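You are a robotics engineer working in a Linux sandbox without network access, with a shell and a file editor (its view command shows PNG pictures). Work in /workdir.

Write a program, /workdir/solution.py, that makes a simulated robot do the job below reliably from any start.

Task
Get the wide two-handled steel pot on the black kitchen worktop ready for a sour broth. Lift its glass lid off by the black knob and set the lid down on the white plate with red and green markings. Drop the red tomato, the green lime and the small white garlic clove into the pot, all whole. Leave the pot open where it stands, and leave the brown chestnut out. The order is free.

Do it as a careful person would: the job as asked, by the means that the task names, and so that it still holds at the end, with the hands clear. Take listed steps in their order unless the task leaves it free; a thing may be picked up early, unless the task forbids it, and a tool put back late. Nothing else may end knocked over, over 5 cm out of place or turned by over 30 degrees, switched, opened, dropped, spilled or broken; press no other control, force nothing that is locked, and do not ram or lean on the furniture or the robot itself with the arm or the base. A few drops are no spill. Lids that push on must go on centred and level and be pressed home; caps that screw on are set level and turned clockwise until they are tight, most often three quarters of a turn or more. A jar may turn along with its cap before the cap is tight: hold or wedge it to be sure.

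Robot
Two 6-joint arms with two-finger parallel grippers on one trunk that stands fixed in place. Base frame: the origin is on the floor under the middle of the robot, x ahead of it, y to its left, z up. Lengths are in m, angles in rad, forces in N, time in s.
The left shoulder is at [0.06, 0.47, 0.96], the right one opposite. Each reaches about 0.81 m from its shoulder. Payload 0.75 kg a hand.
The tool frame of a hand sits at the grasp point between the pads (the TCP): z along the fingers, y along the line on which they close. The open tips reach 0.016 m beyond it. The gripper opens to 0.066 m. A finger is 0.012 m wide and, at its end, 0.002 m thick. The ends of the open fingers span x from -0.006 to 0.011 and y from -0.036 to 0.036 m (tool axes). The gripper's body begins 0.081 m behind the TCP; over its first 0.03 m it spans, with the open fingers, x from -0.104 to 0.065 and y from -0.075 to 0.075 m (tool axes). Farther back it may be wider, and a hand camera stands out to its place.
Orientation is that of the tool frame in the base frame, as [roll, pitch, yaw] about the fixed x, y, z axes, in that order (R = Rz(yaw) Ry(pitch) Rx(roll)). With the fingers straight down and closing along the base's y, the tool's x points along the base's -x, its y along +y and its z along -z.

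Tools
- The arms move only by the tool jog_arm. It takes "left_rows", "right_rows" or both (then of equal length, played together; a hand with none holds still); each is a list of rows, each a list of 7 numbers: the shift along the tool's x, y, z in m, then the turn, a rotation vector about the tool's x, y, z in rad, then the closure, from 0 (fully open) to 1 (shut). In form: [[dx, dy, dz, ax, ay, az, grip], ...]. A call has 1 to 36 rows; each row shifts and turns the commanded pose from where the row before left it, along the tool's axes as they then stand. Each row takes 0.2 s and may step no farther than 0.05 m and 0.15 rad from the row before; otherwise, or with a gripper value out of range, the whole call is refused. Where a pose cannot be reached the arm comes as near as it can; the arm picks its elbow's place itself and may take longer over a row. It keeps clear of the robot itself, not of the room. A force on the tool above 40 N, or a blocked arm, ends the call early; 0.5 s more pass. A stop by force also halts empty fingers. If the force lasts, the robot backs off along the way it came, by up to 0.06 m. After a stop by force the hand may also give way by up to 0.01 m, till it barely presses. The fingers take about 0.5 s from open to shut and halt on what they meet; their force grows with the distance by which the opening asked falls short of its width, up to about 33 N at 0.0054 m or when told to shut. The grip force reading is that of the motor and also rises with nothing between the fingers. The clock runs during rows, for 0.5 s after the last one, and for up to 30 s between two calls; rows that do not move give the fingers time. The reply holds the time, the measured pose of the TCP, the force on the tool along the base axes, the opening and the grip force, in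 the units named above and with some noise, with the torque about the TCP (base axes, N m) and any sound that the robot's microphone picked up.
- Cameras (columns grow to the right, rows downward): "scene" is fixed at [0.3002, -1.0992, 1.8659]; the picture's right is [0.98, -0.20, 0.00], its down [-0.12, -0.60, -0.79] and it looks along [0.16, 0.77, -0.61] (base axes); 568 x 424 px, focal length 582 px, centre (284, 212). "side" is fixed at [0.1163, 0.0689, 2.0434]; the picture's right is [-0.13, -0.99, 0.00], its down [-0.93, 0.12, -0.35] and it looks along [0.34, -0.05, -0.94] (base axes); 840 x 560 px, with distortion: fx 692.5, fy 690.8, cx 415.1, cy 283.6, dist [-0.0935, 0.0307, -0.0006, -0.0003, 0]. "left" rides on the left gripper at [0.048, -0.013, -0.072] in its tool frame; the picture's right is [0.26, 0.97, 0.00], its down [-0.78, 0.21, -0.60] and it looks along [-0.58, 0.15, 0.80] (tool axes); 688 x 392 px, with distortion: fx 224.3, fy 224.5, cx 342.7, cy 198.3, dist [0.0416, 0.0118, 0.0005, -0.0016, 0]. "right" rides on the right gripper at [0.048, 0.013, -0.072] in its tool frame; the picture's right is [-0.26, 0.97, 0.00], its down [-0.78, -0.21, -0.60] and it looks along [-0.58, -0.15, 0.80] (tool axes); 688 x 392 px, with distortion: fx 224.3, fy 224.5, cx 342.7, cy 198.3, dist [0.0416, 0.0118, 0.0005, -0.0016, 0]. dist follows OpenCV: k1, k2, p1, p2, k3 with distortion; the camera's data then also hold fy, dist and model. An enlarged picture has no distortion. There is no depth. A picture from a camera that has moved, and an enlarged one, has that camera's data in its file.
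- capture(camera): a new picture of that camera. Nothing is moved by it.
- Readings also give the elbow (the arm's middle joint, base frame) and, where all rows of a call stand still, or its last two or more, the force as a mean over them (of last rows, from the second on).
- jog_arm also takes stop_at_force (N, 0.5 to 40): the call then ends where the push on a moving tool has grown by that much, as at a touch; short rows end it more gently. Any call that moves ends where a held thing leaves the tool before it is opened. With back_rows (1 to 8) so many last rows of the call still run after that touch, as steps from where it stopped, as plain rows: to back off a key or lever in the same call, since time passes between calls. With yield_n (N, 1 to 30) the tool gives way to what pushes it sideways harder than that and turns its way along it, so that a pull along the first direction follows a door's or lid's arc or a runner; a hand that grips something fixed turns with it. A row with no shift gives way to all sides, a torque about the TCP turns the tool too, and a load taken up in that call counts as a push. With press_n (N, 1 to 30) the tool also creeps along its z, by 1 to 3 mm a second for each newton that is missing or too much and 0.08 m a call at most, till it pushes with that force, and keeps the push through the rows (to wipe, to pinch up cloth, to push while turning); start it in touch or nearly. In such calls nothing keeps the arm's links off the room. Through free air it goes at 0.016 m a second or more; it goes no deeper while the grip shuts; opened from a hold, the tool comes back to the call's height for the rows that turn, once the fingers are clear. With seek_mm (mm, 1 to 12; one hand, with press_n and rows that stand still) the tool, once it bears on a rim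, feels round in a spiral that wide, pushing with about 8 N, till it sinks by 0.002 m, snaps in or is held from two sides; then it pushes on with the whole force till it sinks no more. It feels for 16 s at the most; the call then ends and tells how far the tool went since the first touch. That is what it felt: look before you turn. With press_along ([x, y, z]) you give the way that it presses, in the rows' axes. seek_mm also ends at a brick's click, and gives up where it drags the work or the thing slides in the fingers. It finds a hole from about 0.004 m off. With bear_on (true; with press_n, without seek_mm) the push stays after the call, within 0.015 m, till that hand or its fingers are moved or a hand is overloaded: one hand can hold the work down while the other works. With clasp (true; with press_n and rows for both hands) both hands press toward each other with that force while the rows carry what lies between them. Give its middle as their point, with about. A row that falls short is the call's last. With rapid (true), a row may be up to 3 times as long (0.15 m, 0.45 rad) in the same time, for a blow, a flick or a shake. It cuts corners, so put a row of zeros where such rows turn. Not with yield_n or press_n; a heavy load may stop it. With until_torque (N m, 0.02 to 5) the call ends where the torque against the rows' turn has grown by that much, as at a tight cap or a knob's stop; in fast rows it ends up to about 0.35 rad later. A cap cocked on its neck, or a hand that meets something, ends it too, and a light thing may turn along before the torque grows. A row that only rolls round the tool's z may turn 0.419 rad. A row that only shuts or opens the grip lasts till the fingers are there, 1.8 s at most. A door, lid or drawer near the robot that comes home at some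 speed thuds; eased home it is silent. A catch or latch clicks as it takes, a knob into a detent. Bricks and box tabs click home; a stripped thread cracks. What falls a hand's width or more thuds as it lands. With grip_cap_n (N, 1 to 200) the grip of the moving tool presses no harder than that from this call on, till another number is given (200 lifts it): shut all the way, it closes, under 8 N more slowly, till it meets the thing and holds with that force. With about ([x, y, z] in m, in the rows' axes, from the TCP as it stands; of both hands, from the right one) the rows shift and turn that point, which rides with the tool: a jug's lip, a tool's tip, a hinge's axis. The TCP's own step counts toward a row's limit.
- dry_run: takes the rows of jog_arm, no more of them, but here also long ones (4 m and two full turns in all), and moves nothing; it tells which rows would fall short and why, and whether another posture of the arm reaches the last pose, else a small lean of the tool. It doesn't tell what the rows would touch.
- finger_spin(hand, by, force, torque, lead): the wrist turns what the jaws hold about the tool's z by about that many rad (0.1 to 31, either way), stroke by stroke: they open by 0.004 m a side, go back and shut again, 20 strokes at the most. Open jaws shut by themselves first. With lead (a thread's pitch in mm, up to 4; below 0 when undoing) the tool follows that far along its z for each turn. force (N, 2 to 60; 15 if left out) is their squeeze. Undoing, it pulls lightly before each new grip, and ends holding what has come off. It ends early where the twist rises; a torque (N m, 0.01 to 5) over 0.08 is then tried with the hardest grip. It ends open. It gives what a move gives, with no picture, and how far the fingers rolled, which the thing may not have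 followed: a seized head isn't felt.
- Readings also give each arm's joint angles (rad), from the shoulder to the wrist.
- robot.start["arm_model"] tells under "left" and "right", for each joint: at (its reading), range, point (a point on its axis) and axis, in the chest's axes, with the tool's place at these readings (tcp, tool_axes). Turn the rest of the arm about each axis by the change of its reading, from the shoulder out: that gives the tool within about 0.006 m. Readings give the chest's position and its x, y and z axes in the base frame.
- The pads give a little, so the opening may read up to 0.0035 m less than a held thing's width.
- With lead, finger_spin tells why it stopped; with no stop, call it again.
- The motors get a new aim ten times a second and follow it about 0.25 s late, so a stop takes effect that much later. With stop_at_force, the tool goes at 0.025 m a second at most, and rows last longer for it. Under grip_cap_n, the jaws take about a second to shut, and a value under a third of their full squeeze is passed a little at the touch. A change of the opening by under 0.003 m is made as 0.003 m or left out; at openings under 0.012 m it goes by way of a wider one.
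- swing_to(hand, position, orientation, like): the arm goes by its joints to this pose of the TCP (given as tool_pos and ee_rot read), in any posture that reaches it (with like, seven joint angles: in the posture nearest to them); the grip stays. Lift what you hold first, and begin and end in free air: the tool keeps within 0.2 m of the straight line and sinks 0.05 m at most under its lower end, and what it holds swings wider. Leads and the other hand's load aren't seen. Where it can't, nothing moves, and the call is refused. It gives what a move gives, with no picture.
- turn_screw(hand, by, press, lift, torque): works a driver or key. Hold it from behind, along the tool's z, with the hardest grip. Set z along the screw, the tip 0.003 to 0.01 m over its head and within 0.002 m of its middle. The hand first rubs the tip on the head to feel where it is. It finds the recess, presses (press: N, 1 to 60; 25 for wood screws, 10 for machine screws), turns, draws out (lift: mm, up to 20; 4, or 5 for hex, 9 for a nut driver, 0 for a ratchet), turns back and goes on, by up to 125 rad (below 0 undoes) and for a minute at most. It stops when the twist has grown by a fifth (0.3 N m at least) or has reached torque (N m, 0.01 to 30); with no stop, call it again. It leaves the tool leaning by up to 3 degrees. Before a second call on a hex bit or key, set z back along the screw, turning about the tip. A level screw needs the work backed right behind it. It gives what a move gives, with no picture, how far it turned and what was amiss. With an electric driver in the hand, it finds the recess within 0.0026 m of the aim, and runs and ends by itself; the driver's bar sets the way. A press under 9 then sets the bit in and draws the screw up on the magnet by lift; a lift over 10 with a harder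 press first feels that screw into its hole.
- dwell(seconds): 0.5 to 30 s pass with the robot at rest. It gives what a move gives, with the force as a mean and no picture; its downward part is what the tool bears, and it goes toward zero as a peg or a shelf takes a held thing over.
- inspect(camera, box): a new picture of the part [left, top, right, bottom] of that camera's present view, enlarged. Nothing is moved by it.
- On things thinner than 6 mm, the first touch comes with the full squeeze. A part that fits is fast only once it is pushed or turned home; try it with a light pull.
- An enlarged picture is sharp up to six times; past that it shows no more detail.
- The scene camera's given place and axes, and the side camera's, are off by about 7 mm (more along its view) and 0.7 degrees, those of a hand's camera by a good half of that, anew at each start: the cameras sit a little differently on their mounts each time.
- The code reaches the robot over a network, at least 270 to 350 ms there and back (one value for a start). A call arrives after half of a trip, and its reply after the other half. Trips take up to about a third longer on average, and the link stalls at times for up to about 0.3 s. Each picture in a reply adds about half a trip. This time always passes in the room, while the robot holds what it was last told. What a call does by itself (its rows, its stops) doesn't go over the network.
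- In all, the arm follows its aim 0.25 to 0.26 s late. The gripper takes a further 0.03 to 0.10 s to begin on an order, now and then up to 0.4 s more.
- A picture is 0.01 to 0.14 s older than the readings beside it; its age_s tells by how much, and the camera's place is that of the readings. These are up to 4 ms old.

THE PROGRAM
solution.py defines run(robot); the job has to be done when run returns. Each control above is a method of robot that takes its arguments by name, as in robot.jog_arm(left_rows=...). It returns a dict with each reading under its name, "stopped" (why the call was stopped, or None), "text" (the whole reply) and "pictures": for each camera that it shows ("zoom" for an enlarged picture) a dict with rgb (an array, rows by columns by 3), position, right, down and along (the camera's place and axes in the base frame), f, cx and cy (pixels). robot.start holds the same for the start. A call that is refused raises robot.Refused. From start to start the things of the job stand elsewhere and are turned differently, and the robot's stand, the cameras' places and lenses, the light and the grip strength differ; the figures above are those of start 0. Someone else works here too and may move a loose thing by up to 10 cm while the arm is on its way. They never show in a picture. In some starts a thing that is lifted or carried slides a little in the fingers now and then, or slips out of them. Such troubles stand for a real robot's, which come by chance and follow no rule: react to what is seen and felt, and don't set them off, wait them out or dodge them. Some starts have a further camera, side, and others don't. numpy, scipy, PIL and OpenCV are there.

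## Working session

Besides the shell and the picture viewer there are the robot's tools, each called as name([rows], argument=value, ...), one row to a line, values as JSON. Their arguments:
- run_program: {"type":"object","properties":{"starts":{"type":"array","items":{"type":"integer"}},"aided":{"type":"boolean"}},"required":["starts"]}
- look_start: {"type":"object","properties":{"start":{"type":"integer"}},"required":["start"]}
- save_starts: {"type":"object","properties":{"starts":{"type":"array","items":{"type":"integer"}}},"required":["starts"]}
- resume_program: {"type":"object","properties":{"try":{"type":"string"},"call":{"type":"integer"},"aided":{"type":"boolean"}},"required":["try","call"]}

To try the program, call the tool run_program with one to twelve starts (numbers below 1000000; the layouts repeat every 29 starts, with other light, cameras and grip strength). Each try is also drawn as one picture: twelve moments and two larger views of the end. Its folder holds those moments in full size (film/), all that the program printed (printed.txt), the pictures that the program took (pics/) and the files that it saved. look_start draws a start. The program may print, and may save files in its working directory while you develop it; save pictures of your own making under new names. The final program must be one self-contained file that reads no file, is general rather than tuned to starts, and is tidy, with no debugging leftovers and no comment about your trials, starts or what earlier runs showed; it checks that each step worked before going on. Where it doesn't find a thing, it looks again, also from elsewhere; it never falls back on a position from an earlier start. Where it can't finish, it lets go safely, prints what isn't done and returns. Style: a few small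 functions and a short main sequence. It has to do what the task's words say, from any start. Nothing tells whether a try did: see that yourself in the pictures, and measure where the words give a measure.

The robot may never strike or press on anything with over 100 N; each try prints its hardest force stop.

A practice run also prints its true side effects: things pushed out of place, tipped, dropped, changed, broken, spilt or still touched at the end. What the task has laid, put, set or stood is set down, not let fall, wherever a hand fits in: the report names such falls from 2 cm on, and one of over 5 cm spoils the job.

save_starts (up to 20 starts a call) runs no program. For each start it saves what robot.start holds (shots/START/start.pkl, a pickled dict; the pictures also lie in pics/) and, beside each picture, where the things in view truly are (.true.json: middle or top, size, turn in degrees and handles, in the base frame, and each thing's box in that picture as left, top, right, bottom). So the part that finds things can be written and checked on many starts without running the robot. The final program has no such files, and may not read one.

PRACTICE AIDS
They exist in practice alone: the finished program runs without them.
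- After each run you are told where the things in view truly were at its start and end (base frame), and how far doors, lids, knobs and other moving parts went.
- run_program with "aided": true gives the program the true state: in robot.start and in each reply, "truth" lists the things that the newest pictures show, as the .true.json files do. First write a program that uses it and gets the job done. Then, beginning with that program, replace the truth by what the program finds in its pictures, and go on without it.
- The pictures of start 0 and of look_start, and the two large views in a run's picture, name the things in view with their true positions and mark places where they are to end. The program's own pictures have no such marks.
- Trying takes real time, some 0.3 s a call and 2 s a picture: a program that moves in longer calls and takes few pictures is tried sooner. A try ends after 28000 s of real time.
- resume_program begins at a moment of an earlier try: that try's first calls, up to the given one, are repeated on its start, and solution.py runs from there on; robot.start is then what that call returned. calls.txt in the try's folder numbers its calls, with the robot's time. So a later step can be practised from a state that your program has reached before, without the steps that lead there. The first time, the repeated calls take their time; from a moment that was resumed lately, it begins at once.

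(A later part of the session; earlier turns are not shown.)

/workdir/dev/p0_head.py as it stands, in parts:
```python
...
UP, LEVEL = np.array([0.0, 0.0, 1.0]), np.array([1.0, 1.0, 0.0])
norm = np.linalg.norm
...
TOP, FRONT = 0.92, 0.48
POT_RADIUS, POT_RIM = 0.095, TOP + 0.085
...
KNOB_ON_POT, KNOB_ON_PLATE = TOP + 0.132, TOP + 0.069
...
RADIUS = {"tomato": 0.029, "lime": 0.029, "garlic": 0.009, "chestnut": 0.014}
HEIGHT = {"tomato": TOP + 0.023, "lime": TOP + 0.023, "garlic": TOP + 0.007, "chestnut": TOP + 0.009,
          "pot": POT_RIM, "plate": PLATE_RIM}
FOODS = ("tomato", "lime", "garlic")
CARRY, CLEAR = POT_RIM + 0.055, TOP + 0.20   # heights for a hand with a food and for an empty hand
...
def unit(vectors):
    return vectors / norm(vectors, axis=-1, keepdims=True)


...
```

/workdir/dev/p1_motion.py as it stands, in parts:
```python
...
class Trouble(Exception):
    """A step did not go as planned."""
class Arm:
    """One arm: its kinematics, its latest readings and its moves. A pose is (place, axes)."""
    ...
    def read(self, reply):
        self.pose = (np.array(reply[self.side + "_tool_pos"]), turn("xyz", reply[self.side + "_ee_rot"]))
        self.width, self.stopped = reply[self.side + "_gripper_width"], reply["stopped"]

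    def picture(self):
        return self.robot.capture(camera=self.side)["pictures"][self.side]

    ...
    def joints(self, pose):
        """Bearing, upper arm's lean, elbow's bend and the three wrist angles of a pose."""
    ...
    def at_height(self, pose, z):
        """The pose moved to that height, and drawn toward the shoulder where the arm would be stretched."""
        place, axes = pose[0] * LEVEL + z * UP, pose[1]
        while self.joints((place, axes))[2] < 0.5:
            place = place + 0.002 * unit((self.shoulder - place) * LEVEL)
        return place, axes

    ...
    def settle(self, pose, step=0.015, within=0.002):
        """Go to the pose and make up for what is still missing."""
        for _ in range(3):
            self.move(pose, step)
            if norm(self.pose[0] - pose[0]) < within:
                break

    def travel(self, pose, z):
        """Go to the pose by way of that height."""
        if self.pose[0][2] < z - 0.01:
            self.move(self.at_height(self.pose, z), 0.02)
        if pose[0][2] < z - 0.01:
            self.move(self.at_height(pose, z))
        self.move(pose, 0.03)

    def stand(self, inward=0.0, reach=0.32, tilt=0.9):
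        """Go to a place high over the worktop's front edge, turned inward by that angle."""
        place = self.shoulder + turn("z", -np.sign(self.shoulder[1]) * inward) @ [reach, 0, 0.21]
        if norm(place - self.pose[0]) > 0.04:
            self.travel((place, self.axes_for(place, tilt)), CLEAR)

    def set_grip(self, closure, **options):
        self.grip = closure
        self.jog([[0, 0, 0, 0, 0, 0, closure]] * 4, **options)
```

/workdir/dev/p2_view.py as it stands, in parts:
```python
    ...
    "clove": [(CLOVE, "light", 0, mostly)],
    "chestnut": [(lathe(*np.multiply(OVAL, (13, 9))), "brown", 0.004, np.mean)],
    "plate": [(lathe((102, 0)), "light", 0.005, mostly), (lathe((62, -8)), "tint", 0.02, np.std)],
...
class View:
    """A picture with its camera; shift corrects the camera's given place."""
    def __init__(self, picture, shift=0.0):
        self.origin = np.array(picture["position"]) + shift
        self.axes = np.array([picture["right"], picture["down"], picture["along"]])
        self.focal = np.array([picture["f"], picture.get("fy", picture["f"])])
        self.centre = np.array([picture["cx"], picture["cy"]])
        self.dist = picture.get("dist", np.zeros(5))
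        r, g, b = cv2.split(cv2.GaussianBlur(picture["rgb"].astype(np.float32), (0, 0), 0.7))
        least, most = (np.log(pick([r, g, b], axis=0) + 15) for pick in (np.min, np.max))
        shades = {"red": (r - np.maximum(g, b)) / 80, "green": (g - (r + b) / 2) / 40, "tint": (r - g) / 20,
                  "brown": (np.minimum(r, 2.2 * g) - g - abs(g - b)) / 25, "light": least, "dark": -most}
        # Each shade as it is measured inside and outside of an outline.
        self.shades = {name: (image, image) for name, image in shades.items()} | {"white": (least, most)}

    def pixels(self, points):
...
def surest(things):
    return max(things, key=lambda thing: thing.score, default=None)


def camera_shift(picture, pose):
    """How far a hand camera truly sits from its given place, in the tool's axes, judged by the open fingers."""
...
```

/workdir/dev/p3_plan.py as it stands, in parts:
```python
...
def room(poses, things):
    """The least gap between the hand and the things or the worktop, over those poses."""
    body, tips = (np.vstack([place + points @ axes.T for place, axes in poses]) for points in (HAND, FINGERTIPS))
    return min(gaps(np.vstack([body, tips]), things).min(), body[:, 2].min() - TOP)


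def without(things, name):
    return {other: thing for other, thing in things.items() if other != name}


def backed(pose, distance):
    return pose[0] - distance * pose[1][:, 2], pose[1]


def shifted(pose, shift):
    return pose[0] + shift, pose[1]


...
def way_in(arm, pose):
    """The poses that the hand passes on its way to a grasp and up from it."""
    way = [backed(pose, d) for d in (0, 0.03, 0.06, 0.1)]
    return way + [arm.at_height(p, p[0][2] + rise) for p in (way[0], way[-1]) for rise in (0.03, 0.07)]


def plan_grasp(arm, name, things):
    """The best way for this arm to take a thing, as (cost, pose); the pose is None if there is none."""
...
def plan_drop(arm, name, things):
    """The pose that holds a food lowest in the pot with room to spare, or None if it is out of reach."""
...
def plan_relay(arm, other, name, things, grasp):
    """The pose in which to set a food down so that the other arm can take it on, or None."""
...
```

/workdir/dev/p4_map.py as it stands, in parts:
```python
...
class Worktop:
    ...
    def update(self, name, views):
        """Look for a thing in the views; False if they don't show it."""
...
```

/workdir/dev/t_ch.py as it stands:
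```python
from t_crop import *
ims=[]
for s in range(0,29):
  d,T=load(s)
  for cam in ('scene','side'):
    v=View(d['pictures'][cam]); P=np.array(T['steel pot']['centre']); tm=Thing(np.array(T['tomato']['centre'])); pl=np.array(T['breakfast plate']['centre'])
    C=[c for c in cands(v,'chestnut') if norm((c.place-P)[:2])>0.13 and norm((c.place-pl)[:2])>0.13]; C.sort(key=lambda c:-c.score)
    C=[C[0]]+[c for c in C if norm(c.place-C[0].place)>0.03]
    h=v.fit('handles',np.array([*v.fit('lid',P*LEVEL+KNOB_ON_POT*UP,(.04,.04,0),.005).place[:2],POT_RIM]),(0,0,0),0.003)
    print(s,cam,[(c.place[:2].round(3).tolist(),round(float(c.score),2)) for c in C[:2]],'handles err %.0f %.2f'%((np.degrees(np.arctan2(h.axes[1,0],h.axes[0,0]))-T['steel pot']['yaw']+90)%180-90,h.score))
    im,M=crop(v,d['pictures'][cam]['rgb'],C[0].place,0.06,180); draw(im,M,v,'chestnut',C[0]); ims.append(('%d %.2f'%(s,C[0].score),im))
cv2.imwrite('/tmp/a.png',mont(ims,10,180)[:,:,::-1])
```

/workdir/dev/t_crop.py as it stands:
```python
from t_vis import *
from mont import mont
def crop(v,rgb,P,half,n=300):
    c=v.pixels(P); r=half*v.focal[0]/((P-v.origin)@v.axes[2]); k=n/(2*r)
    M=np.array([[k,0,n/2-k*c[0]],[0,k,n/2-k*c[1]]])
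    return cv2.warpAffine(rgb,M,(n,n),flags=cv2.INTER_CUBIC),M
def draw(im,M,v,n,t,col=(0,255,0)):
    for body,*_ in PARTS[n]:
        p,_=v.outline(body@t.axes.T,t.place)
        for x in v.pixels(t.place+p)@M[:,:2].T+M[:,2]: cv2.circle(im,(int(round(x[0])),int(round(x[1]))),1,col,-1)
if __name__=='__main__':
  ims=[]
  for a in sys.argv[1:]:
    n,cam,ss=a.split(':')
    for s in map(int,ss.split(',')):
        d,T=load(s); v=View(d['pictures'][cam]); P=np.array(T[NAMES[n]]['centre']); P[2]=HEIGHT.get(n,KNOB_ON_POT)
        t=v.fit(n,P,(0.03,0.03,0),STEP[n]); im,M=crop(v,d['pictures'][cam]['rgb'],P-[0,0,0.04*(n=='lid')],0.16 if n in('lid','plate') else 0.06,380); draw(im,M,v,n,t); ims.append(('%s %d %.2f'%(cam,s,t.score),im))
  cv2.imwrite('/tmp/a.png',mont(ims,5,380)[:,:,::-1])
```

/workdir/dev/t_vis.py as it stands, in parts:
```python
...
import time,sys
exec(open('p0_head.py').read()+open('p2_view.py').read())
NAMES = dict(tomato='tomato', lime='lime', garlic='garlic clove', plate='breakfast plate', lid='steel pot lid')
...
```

View /tmp/a.png

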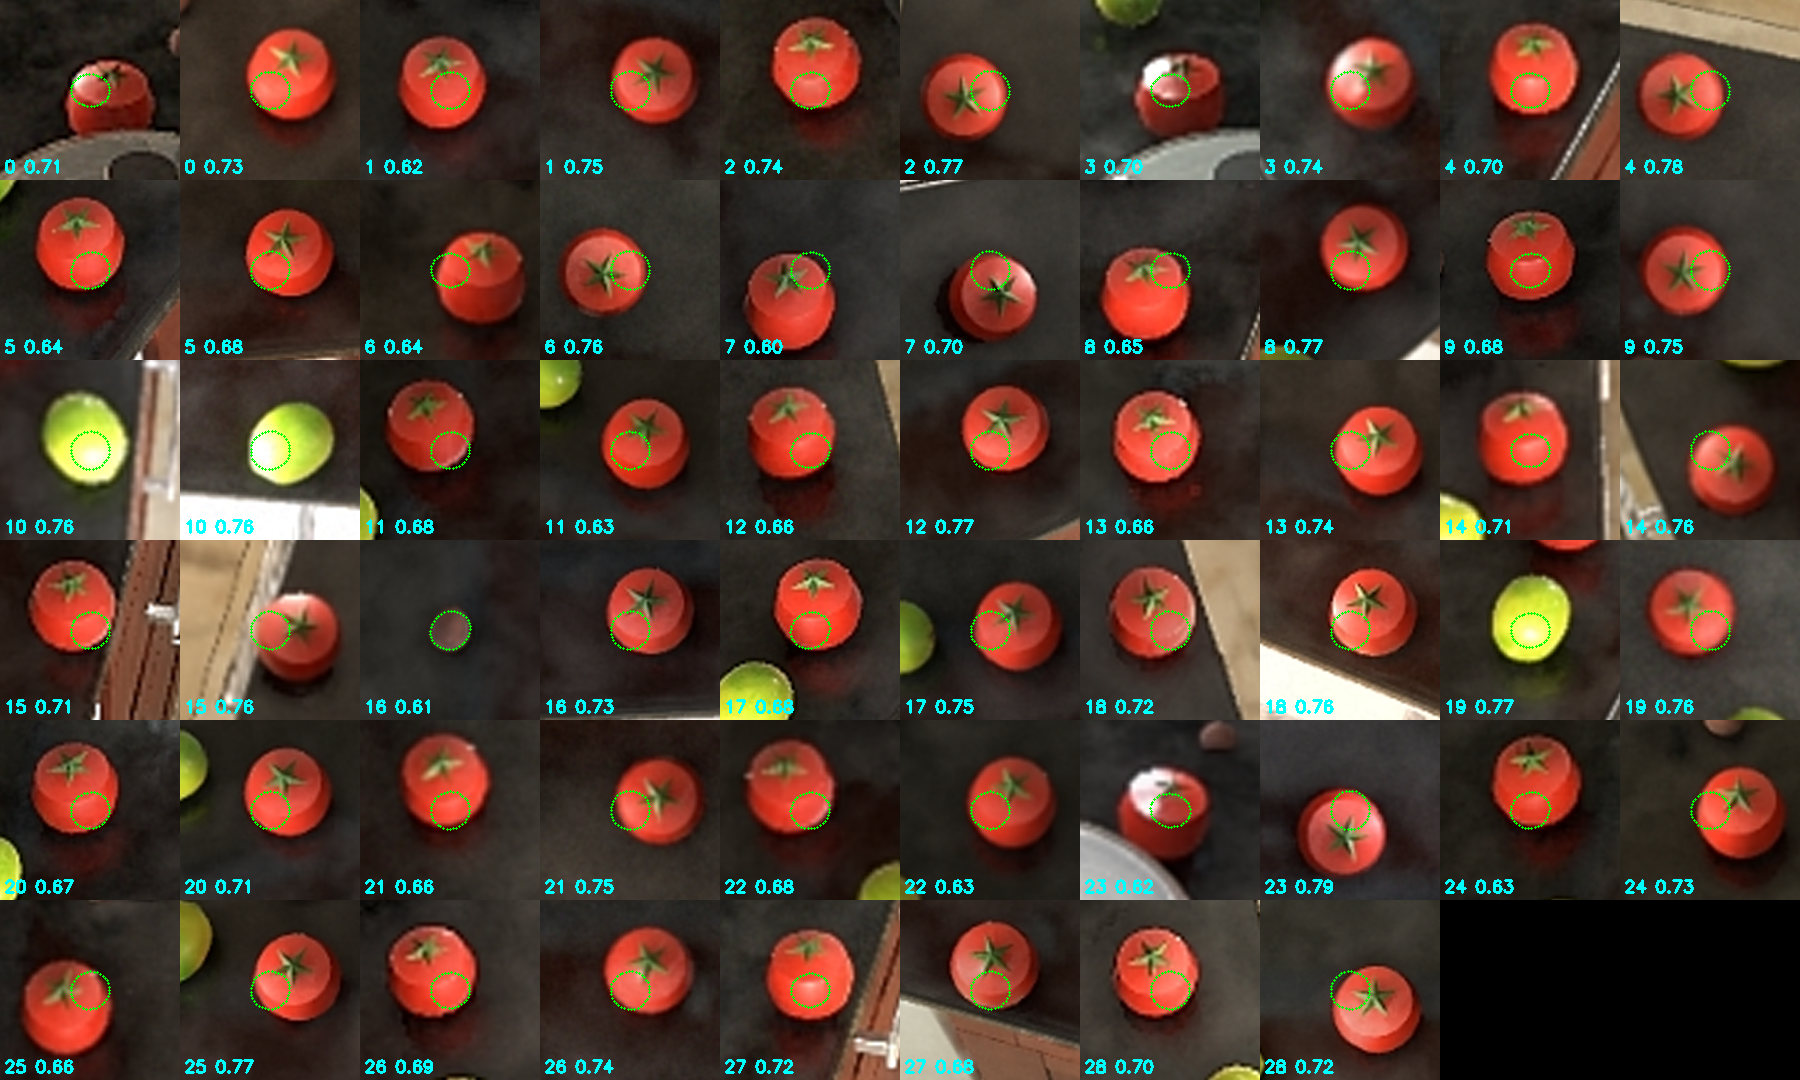

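```bash
cd /workdir/dev; python - <<'E'
s=open('p2_view.py').read()
s=s.replace('''                  "brown": (np.minimum(r, 2.2 * g) - g - abs(g - b)) / 25, "light": least, "dark": -most}''','''                  "light": least, "dark": -most}''')
s=s.replace('''        self.shades = {name: (image, image) for name, image in shades.items()} | {"white": (least, most)}''','''        self.shades = {name: (image, image) for name, image in shades.items()}
        self.shades.update(white=(least, most), brown=(np.minimum(r - g, 200 - r) / 20, abs(r - g) / 20))''')
s=s.replace('''"brown", 0.004, np.mean)''','''"brown", 0.007, np.mean)''')
open('p2_view.py','w').write(s)
E
sed -i 's/^    print(s,cam/    if C[0].score<0.5 or C[1].score>0.4: print(s,cam/' t_ch.py; python t_ch.py
```

```text
0 scene [([0.686, 0.109], 0.7), ([0.638, 0.042], 0.55)] handles err 5 0.17
0 side [([0.701, 0.132], 0.79), ([0.494, 0.562], 0.4)] handles err 0 0.23
1 scene [([0.711, 0.131], 0.74), ([0.489, 0.019], 0.74)] handles err 2 0.20
1 side [([0.693, 0.114], 0.74), ([0.724, -0.515], 0.52)] handles err 2 0.15
2 scene [([0.702, 0.184], 0.8), ([0.699, -0.449], 0.49)] handles err 5 0.18
2 side [([0.691, 0.189], 0.74), ([0.544, 0.33], 0.45)] handles err 0 0.14
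3 scene [([0.701, 0.094], 0.7), ([0.563, 0.03], 0.58)] handles err 0 0.20
4 scene [([0.699, 0.122], 0.76), ([0.506, 0.036], 0.66)] handles err -1 0.21
5 scene [([0.702, 0.155], 0.71), ([0.698, -0.447], 0.47)] handles err -2 0.21
5 side [([0.699, 0.145], 0.76), ([0.739, -0.481], 0.49)] handles err -2 0.17
6 scene [([0.693, 0.143], 0.72), ([0.544, 0.019], 0.5)] handles err 0 0.26
6 side [([0.698, 0.135], 0.71), ([0.499, 0.345], 0.4)] handles err 0 0.17
7 scene [([0.691, 0.111], 0.73), ([0.569, 0.244], 0.56)] handles err 2 0.14
8 side [([0.692, 0.139], 0.75), ([0.707, -0.519], 0.48)] handles err 2 0.19
9 scene [([0.592, 0.194], 0.7), ([0.782, -0.076], 0.42)] handles err 2 0.17
9 side [([0.684, 0.181], 0.7), ([0.494, 0.316], 0.45)] handles err -3 0.14
10 scene [([0.698, 0.148], 0.77), ([0.486, -0.244], 0.62)] handles err 0 0.17
10 side [([0.69, 0.146], 0.79), ([0.573, -0.535], 0.45)] handles err 0 0.28
11 scene [([0.696, 0.015], 0.69), ([0.778, -0.288], 0.44)] handles err -2 0.22
11 side [([0.698, 0.013], 0.72), ([0.72, -0.631], 0.47)] handles err -2 0.17
12 scene [([0.686, 0.124], 0.73), ([0.562, 0.049], 0.4)] handles err -5 0.15
12 side [([0.69, 0.125], 0.74), ([0.704, -0.539], 0.54)] handles err 0 0.27
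13 scene [([0.693, 0.218], 0.78), ([0.698, -0.437], 0.53)] handles err 0 0.24
14 scene [([0.693, 0.088], 0.76), ([0.523, 0.043], 0.65)] handles err -3 0.15
14 side [([0.71, 0.093], 0.73), ([0.599, 0.398], 0.48)] handles err 2 0.21
15 scene [([0.681, 0.129], 0.7), ([0.52, 0.066], 0.42)] handles err 0 0.23
15 side [([0.699, 0.131], 0.66), ([0.516, 0.369], 0.48)] handles err 0 0.27
16 scene [([0.683, 0.264], 0.75), ([0.544, 0.13], 0.4)] handles err 0 0.14
16 side [([0.697, 0.244], 0.74), ([0.718, -0.559], 0.48)] handles err 0 0.23
17 side [([0.696, 0.126], 0.73), ([0.702, -0.642], 0.44)] handles err -1 0.17
18 scene [([0.705, 0.24], 0.73), ([0.492, -0.139], 0.41)] handles err -1 0.19
20 scene [([0.696, 0.144], 0.72), ([0.486, -0.64], 0.56)] handles err 0 0.19
20 side [([0.693, 0.144], 0.74), ([0.702, -0.546], 0.48)] handles err 0 0.23
21 scene [([0.702, 0.147], 0.74), ([0.606, 0.028], 0.44)] handles err 0 0.15
21 side [([0.703, 0.156], 0.76), ([0.609, 0.361], 0.46)] handles err 0 0.17
22 scene [([0.699, 0.069], 0.75), ([0.486, -0.643], 0.51)] handles err 0 0.21
22 side [([0.681, 0.066], 0.73), ([0.606, 0.311], 0.42)] handles err 0 0.26
23 side [([0.698, 0.204], 0.75), ([0.533, 0.323], 0.5)] handles err 0 0.16
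24 scene [([0.763, 0.151], 0.74), ([0.534, -0.647], 0.58)] handles err -3 0.16
24 side [([0.751, 0.161], 0.78), ([0.521, -0.061], 0.63)] handles err 2 0.20
25 scene [([0.721, 0.236], 0.71), ([0.748, -0.377], 0.47)] handles err -3 0.22
25 side [([0.701, 0.254], 0.73), ([0.71, -0.378], 0.45)] handles err 2 0.23
26 scene [([0.741, 0.118], 0.77), ([0.622, 0.076], 0.53)] handles err 0 0.22
26 side [([0.744, 0.113], 0.76), ([0.492, -0.282], 0.61)] handles err 0 0.28
27 scene [([0.701, 0.219], 0.75), ([0.477, -0.517], 0.65)] handles err -30 0.15
27 side [([0.7, 0.231], 0.74), ([0.708, -0.462], 0.52)] handles err 0 0.17
28 scene [([0.686, 0.181], 0.77), ([0.692, -0.186], 0.48)] handles err -5 0.15
28 side [([0.683, 0.188], 0.79), ([0.658, -0.562], 0.43)] handles err 0 0.24
```

View /tmp/a.png

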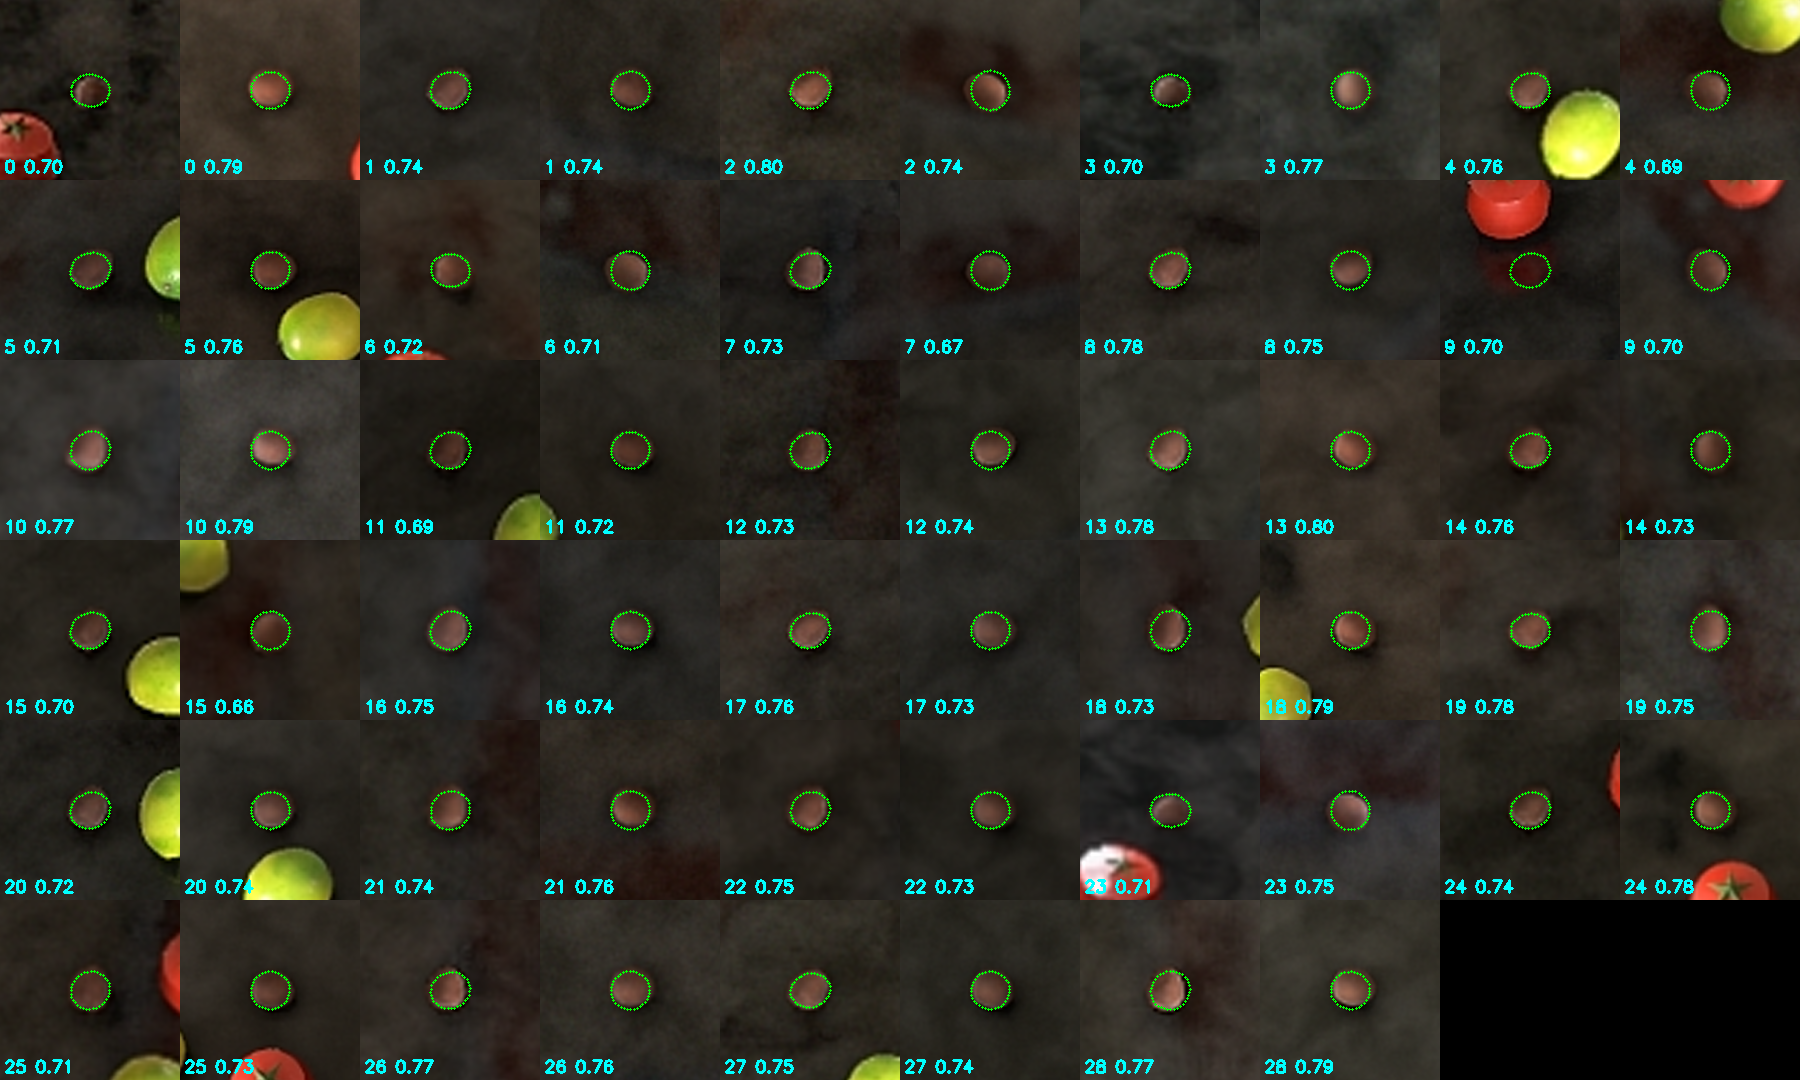

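```bash
cd /workdir/dev; sed -i 's/np.minimum(r - g, 200 - r) \/ 20/np.minimum(r - g, 2 * g + 10 - r) \/ 20/' p2_view.py; sed -i 's/C\[0\].score<0.5 or C\[1\].score>0.4/C[0].score<0.6 or C[1].score>0.55 or C[0].place[0]<0.67/' t_ch.py; python t_ch.py
cat > p4_map.py <<'E'


# ---------------------------------------------------------------- keeping track of the things

# The least score that counts as seeing a thing, and the step of the first search for it.
SURE = {"lid": 0.33, "plate": 0.37, "pot": 0.25, "tomato": 0.33, "lime": 0.35, "garlic": 0.5, "chestnut": 0.6}
STEP = {"lid": 0.005, "plate": 0.008, "pot": 0.004, "tomato": 0.008, "lime": 0.008, "garlic": 0.004, "chestnut": 0.006}


def apart(a, b):
    return norm((a - b) * LEVEL)


class Worktop:
    """The things as they were last seen, and the cameras that watch them."""

    def __init__(self, robot, arms):
        self.robot, self.arms = robot, arms
        self.shifts = {camera: np.zeros(3) for camera in ("side", "scene") if camera in robot.start["pictures"]}
        self.things, self.in_pot, self.empty_spots = {}, set(), []

    def views(self):
        return [View(self.robot.capture(camera=camera)["pictures"][camera], shift) for camera, shift in self.shifts.items()]

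    def from_pot(self, place):
        return apart(place, self.things["pot"].place) if "pot" in self.things else np.inf

    def sight(self, name, views, z):
        """The thing at that height, near where it was last seen or else anywhere on the worktop."""
        tiles = [(0.635, y) for y in np.arange(-0.525, 0.6, 0.15)]
        if name in self.things:
            tiles = self.things[name].place[:2] + np.array([(0, 0), (0, -0.1), (0, 0.1)])
        found = [view.fit(name, np.array([x, y, z]), (0.155, 0.075, 0), STEP[name]) for view in views for x, y in tiles]
        return surest(thing for thing in found if thing.score > SURE[name] and self.possible(name, thing.place))

    def possible(self, name, place):
        return (FRONT - 0.03 < place[0] < 0.79 and abs(place[1]) < 0.6
                and self.from_pot(place) >= {"plate": 0.17, "chestnut": 0.13}.get(name, 0.0)
                and all(apart(place, spot) > 0.04 for other, spot in self.empty_spots if other == name))

    def update(self, name, views):
        """Look for a thing in the views; False if they don't show it."""
        thing = self.sight(name, views, HEIGHT[name])
        if thing and name == "lid" and 0.12 < self.from_pot(thing.place) < np.inf:
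            thing = self.sight(name, views, KNOB_ON_PLATE)
        elif thing and name in ("lid", "pot") and self.from_pot(thing.place) > 0.01:
            rim = thing.place * LEVEL + POT_RIM * UP
            self.things["pot"] = surest(view.fit("handles", rim, (0, 0, 0), 0.003) for view in views)
        if thing and name in FOODS and self.from_pot(thing.place) < POT_RADIUS + 0.7 * RADIUS[name]:
            self.in_pot.add(name)
            self.things.pop(name, None)
        elif thing and name != "pot":
            self.things[name] = thing
        return thing is not None

    def survey(self, *names):
        """Look for those things with the fixed cameras; gives the ones that they show."""
        views = self.views()
        return [name for name in names if self.update(name, views)]

    def find(self, name):
        """Look for a thing anew: with the fixed cameras, then with each hand's camera from several places."""
        self.things.pop(name, None)
        if self.survey(name):
            return True
        for arm in self.arms if name in FOODS else self.arms[::-1]:
            for inward, reach in ((0.1, 0.34), (0.6, 0.42), (0.9, 0.48)):
                arm.stand(inward, reach, 0.45)
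                if self.update(name, [arm.view()]):
                    arm.stand()
                    return True
            arm.stand()
        return False

    def align_cameras(self):
        """Make the fixed cameras agree on where the lid is."""
        knob = self.things["lid"].place
        for camera, view in zip(self.shifts, self.views()):
            lid = view.fit("lid", knob, (0.05, 0.05, 0), STEP["lid"])
            if lid.score > SURE["lid"]:
                self.shifts[camera] = self.shifts[camera] + knob - lid.place

    def correct(self, name, place):
        """Take over a hand's close sighting. That of the lid also takes out the fixed cameras' error."""
        error = (place - self.things[name].place) * LEVEL
        for other in self.things if name == "lid" else [name]:
            self.things[other] = self.things[other]._replace(place=self.things[other].place + error)
        if name == "lid":
            self.shifts = {camera: shift + error for camera, shift in self.shifts.items()}
E
cat > p5_job.py <<'E'


# ---------------------------------------------------------------- the job

def look(arm, name, place, span):
    """Where the hand's own camera sees the thing, which should be within span of that place."""
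    shape = {"garlic": "clove", "lid": "knob"}.get(name, name)
    thing = arm.view().fit(shape, place, (span, span, min(span, 0.03)), min(STEP[name], span / 4))
    if thing.score < CLOSE[name]:
        raise Trouble(f"the {name} is not where it was seen")
    return thing.place


CLOSE = {"lid": 0.2, "tomato": 0.33, "lime": 0.35, "garlic": 0.45}
GRIP = {"lid": (30, 0.034, 0.047), "tomato": (10, 0.040, 0.063), "lime": (10, 0.038, 0.063), "garlic": (10, 0.010, 0.025)}


def hover(top, arm, name):
    """Bring the hand before a thing, anew if anything has been moved; gives the grasp and the thing's place."""
    for _ in range(3):
        grasp, planned = plan_grasp(arm, name, top.things)[1], top.things[name].place
        if grasp is None:
            raise Trouble(f"there is no room to take the {name}")
        arm.travel(backed(grasp, 0.11), CLEAR)
        top.survey(*top.things)
        seen = look(arm, name, top.things[name].place, 0.05)
        free = room(way_in(arm, grasp), without(top.things, name)) > 0.002
        if free and apart(seen, planned) < 0.025:
            return shifted(grasp, seen - planned), seen
        top.correct(name, seen)
    raise Trouble(f"the {name} does not stay in place")


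def pick(top, arm, name):
    """Close in on a thing by sight and grip it; gives the pose of the grasp."""
    grasp, place = hover(top, arm, name)
    for distance in (0.05, 0.025):
        arm.move(backed(grasp, distance), 0.015)
        seen = look(arm, name, place, 0.016)
        grasp, place = shifted(grasp, seen - place), seen
    top.correct(name, place)
    arm.settle(grasp, 0.008)
    force, least, most = GRIP[name]
    arm.set_grip(1.0, grip_cap_n=force)
    if not least < arm.width < most:
        raise Trouble(f"the fingers missed the {name}")
    arm.holds = name
    return grasp


def let_go(arm):
    arm.holds = None
    arm.set_grip(0.0)


def set_down(arm, pose):
    """Lower what the hand holds until it rests, let go, and draw back."""
    arm.settle(shifted(pose, 0.02 * UP), within=0.003)
    for depth in (0.006, 0.012):
        arm.move(shifted(pose, -depth * UP), 0.004)
        if arm.pose[0][2] > pose[0][2] - depth + 0.003:
            break
    let_go(arm)
    arm.move(backed(pose, 0.07), 0.012)


def lid_on_plate(top):
    lid, plate = top.things.get("lid"), top.things.get("plate")
    return bool(lid and plate and apart(lid.place, plate.place) < 0.025)


def move_lid(top, arm):
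    """Lift the lid by its knob and set it down on the middle of the plate."""
    if "plate" not in top.things and not top.find("plate"):
        raise Trouble("the plate is not to be seen")
    grasp = pick(top, arm, "lid")
    knob = top.things.pop("lid").place
    height = grasp[0][2] + 0.04 if knob[2] > POT_RIM or top.from_pot(knob) < 0.2 else grasp[0][2] + 0.03
    arm.settle(arm.at_height(grasp, height), 0.01, 0.005)
    for _ in range(3):
        plate = top.things["plate"].place
        pose = shifted(grasp, plate * LEVEL + KNOB_ON_PLATE * UP - knob)
        arm.move(arm.at_height(pose, height), 0.015)
        top.survey("plate")
        if apart(plate, top.things["plate"].place) < 0.015:
            break
    set_down(arm, pose)


def choose(top, names):
    """The food to take next and the arm for it; near the pot first, to clear the way for the others."""
    plans = [(plan_grasp(arm, name, top.things)[0] + 8 * top.from_pot(top.things[name].place)
              + 1.5 * (plan_drop(arm, name, top.things) is None), name, arm) for name in names for arm in top.arms]
    return min(plans, key=lambda plan: plan[0])[1:]


def move_food(top, arm, name):
    """Drop a food into the pot or, if this arm can't reach the pot, set it down for the other arm."""
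    grasp = pick(top, arm, name)
    food = top.things[name]
    if plan_drop(arm, name, top.things) is None:
        other = next(each for each in top.arms if each is not arm)
        pose = plan_relay(arm, other, name, top.things, grasp) or grasp
        del top.things[name]
        arm.travel(shifted(pose, 0.03 * UP), TOP + 0.1)
        set_down(arm, pose)
        top.things[name] = food._replace(place=food.place + (pose[0] - grasp[0]) * LEVEL)
        return
    del top.things[name]
    for _ in range(3):
        pot, pose = top.things["pot"].place, plan_drop(arm, name, top.things)
        if pose is None:
            raise Trouble("the pot is out of reach")
        arm.travel(arm.at_height(pose, CARRY), CARRY)
        top.survey("pot")
        if apart(pot, top.things["pot"].place) < 0.015:
            break
    arm.settle(pose, within=0.005)
    let_go(arm)
    top.in_pot.add(name)


def attempt(step, top, arm, *args):
    """Try a step, and whatever comes of it, end with the hand empty and out of the way."""
    try:
        step(top, arm, *args)
    except Trouble as trouble:
        print("Trouble:", trouble)
        let_go(arm)
    arm.stand()


def lay_lid(top, arm):
    for _ in range(5):
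        if lid_on_plate(top):
            break
        attempt(move_lid, top, arm)
        top.survey("plate")
        if not top.find("lid"):
            break


def fill_pot(top):
    tries = dict.fromkeys(FOODS, 0)
    while True:
        top.survey("pot", "chestnut", *FOODS)
        for name in FOODS:
            if name not in top.things and name not in top.in_pot and tries[name] < 5 and not top.find(name):
                tries[name] = 5
        names = [name for name in FOODS if name in top.things and tries[name] < 5]
        if not names:
            return
        name, arm = choose(top, names)
        tries[name] += 1
        attempt(move_food, top, arm, name)


def run(robot):
    arms = Arm(robot, "left"), Arm(robot, "right")
    top = Worktop(robot, arms)
    for arm in arms:
        arm.stand()
        arm.camera_shift = camera_shift(arm.picture(), arm.pose)
    if top.find("lid"):
        top.align_cameras()
        top.survey("plate", "chestnut", *FOODS)
        lay_lid(top, arms[1])
    if "lid" in top.things and top.from_pot(top.things["lid"].place) > 0.15:
        fill_pot(top)
    if not lid_on_plate(top):
        print("Not done: the lid is not on the plate.")
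    for name in FOODS:
        if name in top.things or name not in top.in_pot:
            print(f"Not done: the {name} is not in the pot.")
E
sed -i 's/"pot": POT_RIM, "plate": PLATE_RIM}/"pot": POT_RIM, "plate": PLATE_RIM, "lid": KNOB_ON_POT}/' p0_head.py
sed -i 's/        if norm(place - self.pose\[0\]) > 0.04:/        if norm(place - self.pose[0]) > 0.04 or not np.allclose(self.axes_for(place, tilt), self.pose[1], atol=0.2):/' p1_motion.py
cat > rec.py <<'E'


import pickle, traceback, sys
NAMES = dict(tomato='tomato', lime='lime', garlic='garlic clove', pot='steel pot', plate='breakfast plate', lid='steel pot lid', chestnut='chestnut')
class Rec:
    def __init__(s, robot, drop_side=False):
        s._r, s.start, s.Refused, s.n, s.log, s.tag, s.truth = robot, robot.start, robot.Refused, 0, [], None, {}
        if drop_side:
            s.start = dict(robot.start); s.start['pictures'] = {k: v for k, v in robot.start['pictures'].items() if k != 'side'}
        s.notes = open('notes.txt', 'w')
        s._keep('start', {}, robot.start)
    def note(s, *a):
        print('[%d]' % s.n, *a, file=s.notes, flush=True)
    def _keep(s, name, k, r):
        for t in r.get('truth', []) or []: s.truth[t['name']] = t
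        e = {a: b for a, b in r.items() if a not in ('pictures',)}
        e['pictures'] = {c: {a: b for a, b in p.items() if a != 'rgb'} for c, p in r.get('pictures', {}).items()}
        f, stack = sys._getframe(2), []
        while f: stack.append(f.f_code.co_name); f = f.f_back
        e.update(n=s.n, call=name, args={a: b for a, b in k.items() if 'rows' not in a}, tag=s.tag, stack=stack[:7])
        s.log.append(e)
        if r.get('stopped'): print('[call %d stopped: %s]' % (s.n, r['stopped'][:90])); s.note('STOP', r['stopped'])
        extra = [l for l in r['text'].split('\n') if not l.startswith(('left_', 'right_', 'time_s', 'chest', 'taken')) and 'joints allow' not in l and 'of its own' not in l and 'stops so far' not in l]
        if extra: s.note('says:', ' | '.join(extra))
    def __getattr__(s, name):
        def call(**k):
            r = getattr(s._r, name)(**k); s.n += 1; s._keep(name, k, r); return r
        return call

def mm(v): return (1000 * np.asarray(v)).round(1).tolist()
def true_place(R, name):
    t = R.truth.get(NAMES[name])
    if t is None: return None
    return np.array(t['centre']) * LEVEL + (t['centre'][2] + {'lid': 0.024, 'tomato': -0.001, 'garlic': -0.004, 'pot': 0.043, 'plate': 0.011}.get(name, 0)) * UP

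def instrument(R):
    g = globals()
    move, update, fit, grip = Arm.move, Worktop.update, View.fit, Arm.set_grip
    def move2(self, pose, *a, **k):
        try: move(self, pose, *a, **k)
        finally: R.note('  move', self.side[0], sys._getframe(1).f_code.co_name, pose[0].round(3).tolist(), 'err', mm(self.pose[0] - pose[0]), 'bend %.2f' % self.joints(self.pose)[2], 'sag', mm(self.sag[:3]), 'w %.4f' % self.width)
    def update2(self, name, views):
        r = update(self, name, views); t = self.things.get(name); p = true_place(R, name)
        R.note('  see', name, r, '' if t is None else (t.place.round(3).tolist(), round(float(t.score), 2), '' if p is None else mm(t.place - p)), 'in pot' if name in self.in_pot else '')
        return r
    def fit2(self, name, *a, **k):
        t = fit(self, name, *a, **k)
        if sys._getframe(1).f_code.co_name in ('look', 'look_lid'):
            p = true_place(R, {'clove': 'garlic', 'knob': 'lid', 'dome': 'lid'}.get(name, name))
            R.note('LOOK', name, t.place.round(3).tolist(), 'score %.2f' % t.score, 'range %.3f' % norm(t.place - self.origin), 'from guess', mm(t.place - a[0]), '' if p is None else ('from truth', mm(t.place - p)))
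        return t
    def grip2(self, c, **k):
        grip(self, c, **k); R.note('GRIP', self.side, c, 'w %.4f' % self.width, self.pose[0].round(3).tolist())
    Arm.move, Worktop.update, View.fit, Arm.set_grip = move2, update2, fit2, grip2
    shift = g['camera_shift']
    def shift2(*a):
        s = shift(*a); R.note('camera shift', mm(s)); return s
    g['camera_shift'] = shift2
    look0 = g['look']
    def look2(arm, name, place, *a, **k):
        R.tag = (arm.side, name, place.copy(), arm.camera_shift.copy(), arm.pose)
        try: return look0(arm, name, place, *a, **k)
        finally: R.tag = None
    g['look'] = look2

real_run = run
def run(robot):
    R = Rec(robot, drop_side=DROP_SIDE(robot)); instrument(R); hook(R)
    try: real_run(R)
    except Exception: print(traceback.format_exc())
    print('calls', R.n, 'pictures', sum(len(e['pictures']) for e in R.log), 'time', [e['time_s'] for e in R.log if 'time_s' in e][-1], 'side' if 'side' in R.start['pictures'] else 'no side')
    pickle.dump(R.log, open('log.pkl', 'wb'))
def DROP_SIDE(robot): return False
def hook(R): pass
E
cat > h_lid.py <<'E'

def hook(R):
    g = globals()
    def data(top, arm):
        grasp = plan_grasp(arm, 'lid', top.things)[1]; P = true_place(R, 'lid'); grasp = shifted(grasp, P - top.things['lid'].place)
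        level = -unit(grasp[1][:, 2] * LEVEL)
        def snap(label):
            R.tag = ('right', label, P, arm.camera_shift.copy(), arm.pose); arm.picture(); R.tag = None
        arm.travel(backed(grasp, 0.17), CLEAR); snap('axis 0.17'); R.capture(camera='side')
        P = true_place(R, 'lid')
        if norm(P - grasp[0]) > 0.01: print('lid moved', P - grasp[0]); return
        for d in (0.11, 0.05, 0.03):
            arm.move(backed(grasp, d), 0.015); snap('axis %.2f' % d)
        for d in (0.12, 0.06, 0.035):
            arm.move(shifted(grasp, d * level + 0.004 * UP), 0.02); snap('level %.3f' % d)
        arm.move(backed(grasp, 0.11)); arm.stand()
        for a in top.arms:
            for inward, reach in ((0.1, 0.34), (0.6, 0.42), (0.9, 0.48)):
                a.stand(inward, reach, 0.45); R.tag = (a.side, 'vantage', None, a.camera_shift.copy(), a.pose); a.picture(); R.tag = None
            a.stand()
    g['lay_lid'] = data
E
cat > build.sh <<'E'
#!/bin/bash
cd /workdir/dev; cat p0_head.py p2_view.py p1_motion.py p3_plan.py p4_map.py p5_job.py "$@" > ../solution.py; python -c "import ast;ast.parse(open('../solution.py').read())"; wc -l ../solution.py
E
chmod +x build.sh; ./build.sh rec.py h_lid.py
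```

```text
1 scene [([0.711, 0.131], 0.74), ([0.493, -0.642], 0.74)] handles err 2 0.20
5 side [([0.696, 0.145], 0.7), ([0.579, 0.238], 0.69)] handles err -2 0.17
6 scene [([0.693, 0.143], 0.7), ([0.497, 0.356], 0.6)] handles err 0 0.26
10 scene [([0.698, 0.148], 0.77), ([0.487, -0.538], 0.71)] handles err 0 0.17
13 side [([0.691, 0.214], 0.76), ([0.614, 0.408], 0.61)] handles err 0 0.25
14 scene [([0.692, 0.089], 0.75), ([0.587, -0.54], 0.74)] handles err -3 0.15
18 side [([0.689, 0.253], 0.76), ([0.702, -0.556], 0.67)] handles err -1 0.17
20 scene [([0.696, 0.144], 0.72), ([0.486, -0.64], 0.56)] handles err 0 0.19
26 side [([0.744, 0.113], 0.76), ([0.524, -0.192], 0.65)] handles err 0 0.28
28 side [([0.683, 0.188], 0.79), ([0.698, -0.585], 0.55)] handles err 0 0.24
777 ../solution.py
```

run_program(starts=[3], aided=true)

```text
start 3: the program ran to its end; ended at 64 s after 41 calls; force stops 0; side effects: none; picture: runs/008_start3/film.png
truly, at the start (base frame, m): steel pot lid middle [0.585, -0.184, 1.028], turned -90.0 degrees; breakfast plate middle [0.626, -0.432, 0.931], turned 153.0 degrees; tomato middle [0.578, 0.032, 0.944], turned 2.0 degrees; steel pot middle [0.585, -0.184, 0.962], turned 0.0 degrees; lime middle [0.56, 0.166, 0.943], turned -90.0 degrees; garlic clove middle [0.582, 0.428, 0.931], turned 67.0 degrees; gas hob front left knob middle [0.605, 0.625, 0.94], turned to 0.0 degrees (shut 0.0, open 160.0); dishwasher power button middle [0.509, 0.322, 0.806], slid to -0.0 (shut 0.0, open 0.002)
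truly, at the end (base frame, m): steel pot lid middle [0.585, -0.184, 1.028], turned -90.0 degrees; breakfast plate middle [0.626, -0.432, 0.931], turned 153.0 degrees; tomato middle [0.578, 0.032, 0.944], turned 2.0 degrees; steel pot middle [0.585, -0.184, 0.962], turned 0.0 degrees; lime middle [0.56, 0.166, 0.943], turned -90.0 degrees; garlic clove middle [0.582, 0.428, 0.931], turned 67.0 degrees; gas hob front left knob middle [0.605, 0.625, 0.94], turned to 0.0 degrees (shut 0.0, open 160.0); dishwasher program dial middle [0.5, 0.259, 0.812], turned to 0.0 degrees (shut 0.0, open 240.0); gas hob back left knob middle [0.725, 0.625, 0.94], turned to 0.0 degrees (shut 0.0, open 160.0)
truly, parts that move: gas hob front left knob turns from 0 (shut) to 160 (open) degrees: 0 at the start, 0 to 0 on the way, 0 at the end; dishwasher power button slides from 0 (shut) to 2 (open) mm: -0 at the start, -0 to -0 on the way, -0 at the end; dishwasher program dial turns from 0 (shut) to 240 (open) degrees: 0 at the start, 0 to 0 on the way, 0 at the end; gas hob back left knob turns from 0 (shut) to 160 (open) degrees: 0 at the start, 0 to 0 on the way, 0 at the end; kitchen top drawer slides from 0 (shut) to 410 (open) mm: 0 at the start, 0 to 0 on the way, 0 at the end; oven temperature dial turns from 0 (shut) to 260 (open) degrees: 0 at the start, 0 to 0 on the way, 0 at the end; dishwasher start button slides from 0 (shut) to 2 (open) mm: -0 at the start, -0 to -0 on the way, -0 at the end
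Not done: the lid is not on the plate.
Not done: the tomato is not in the pot.
Not done: the lime is not in the pot.
Not done: the garlic is not in the pot.
calls 41 pictures 26 time 63.7 side
```

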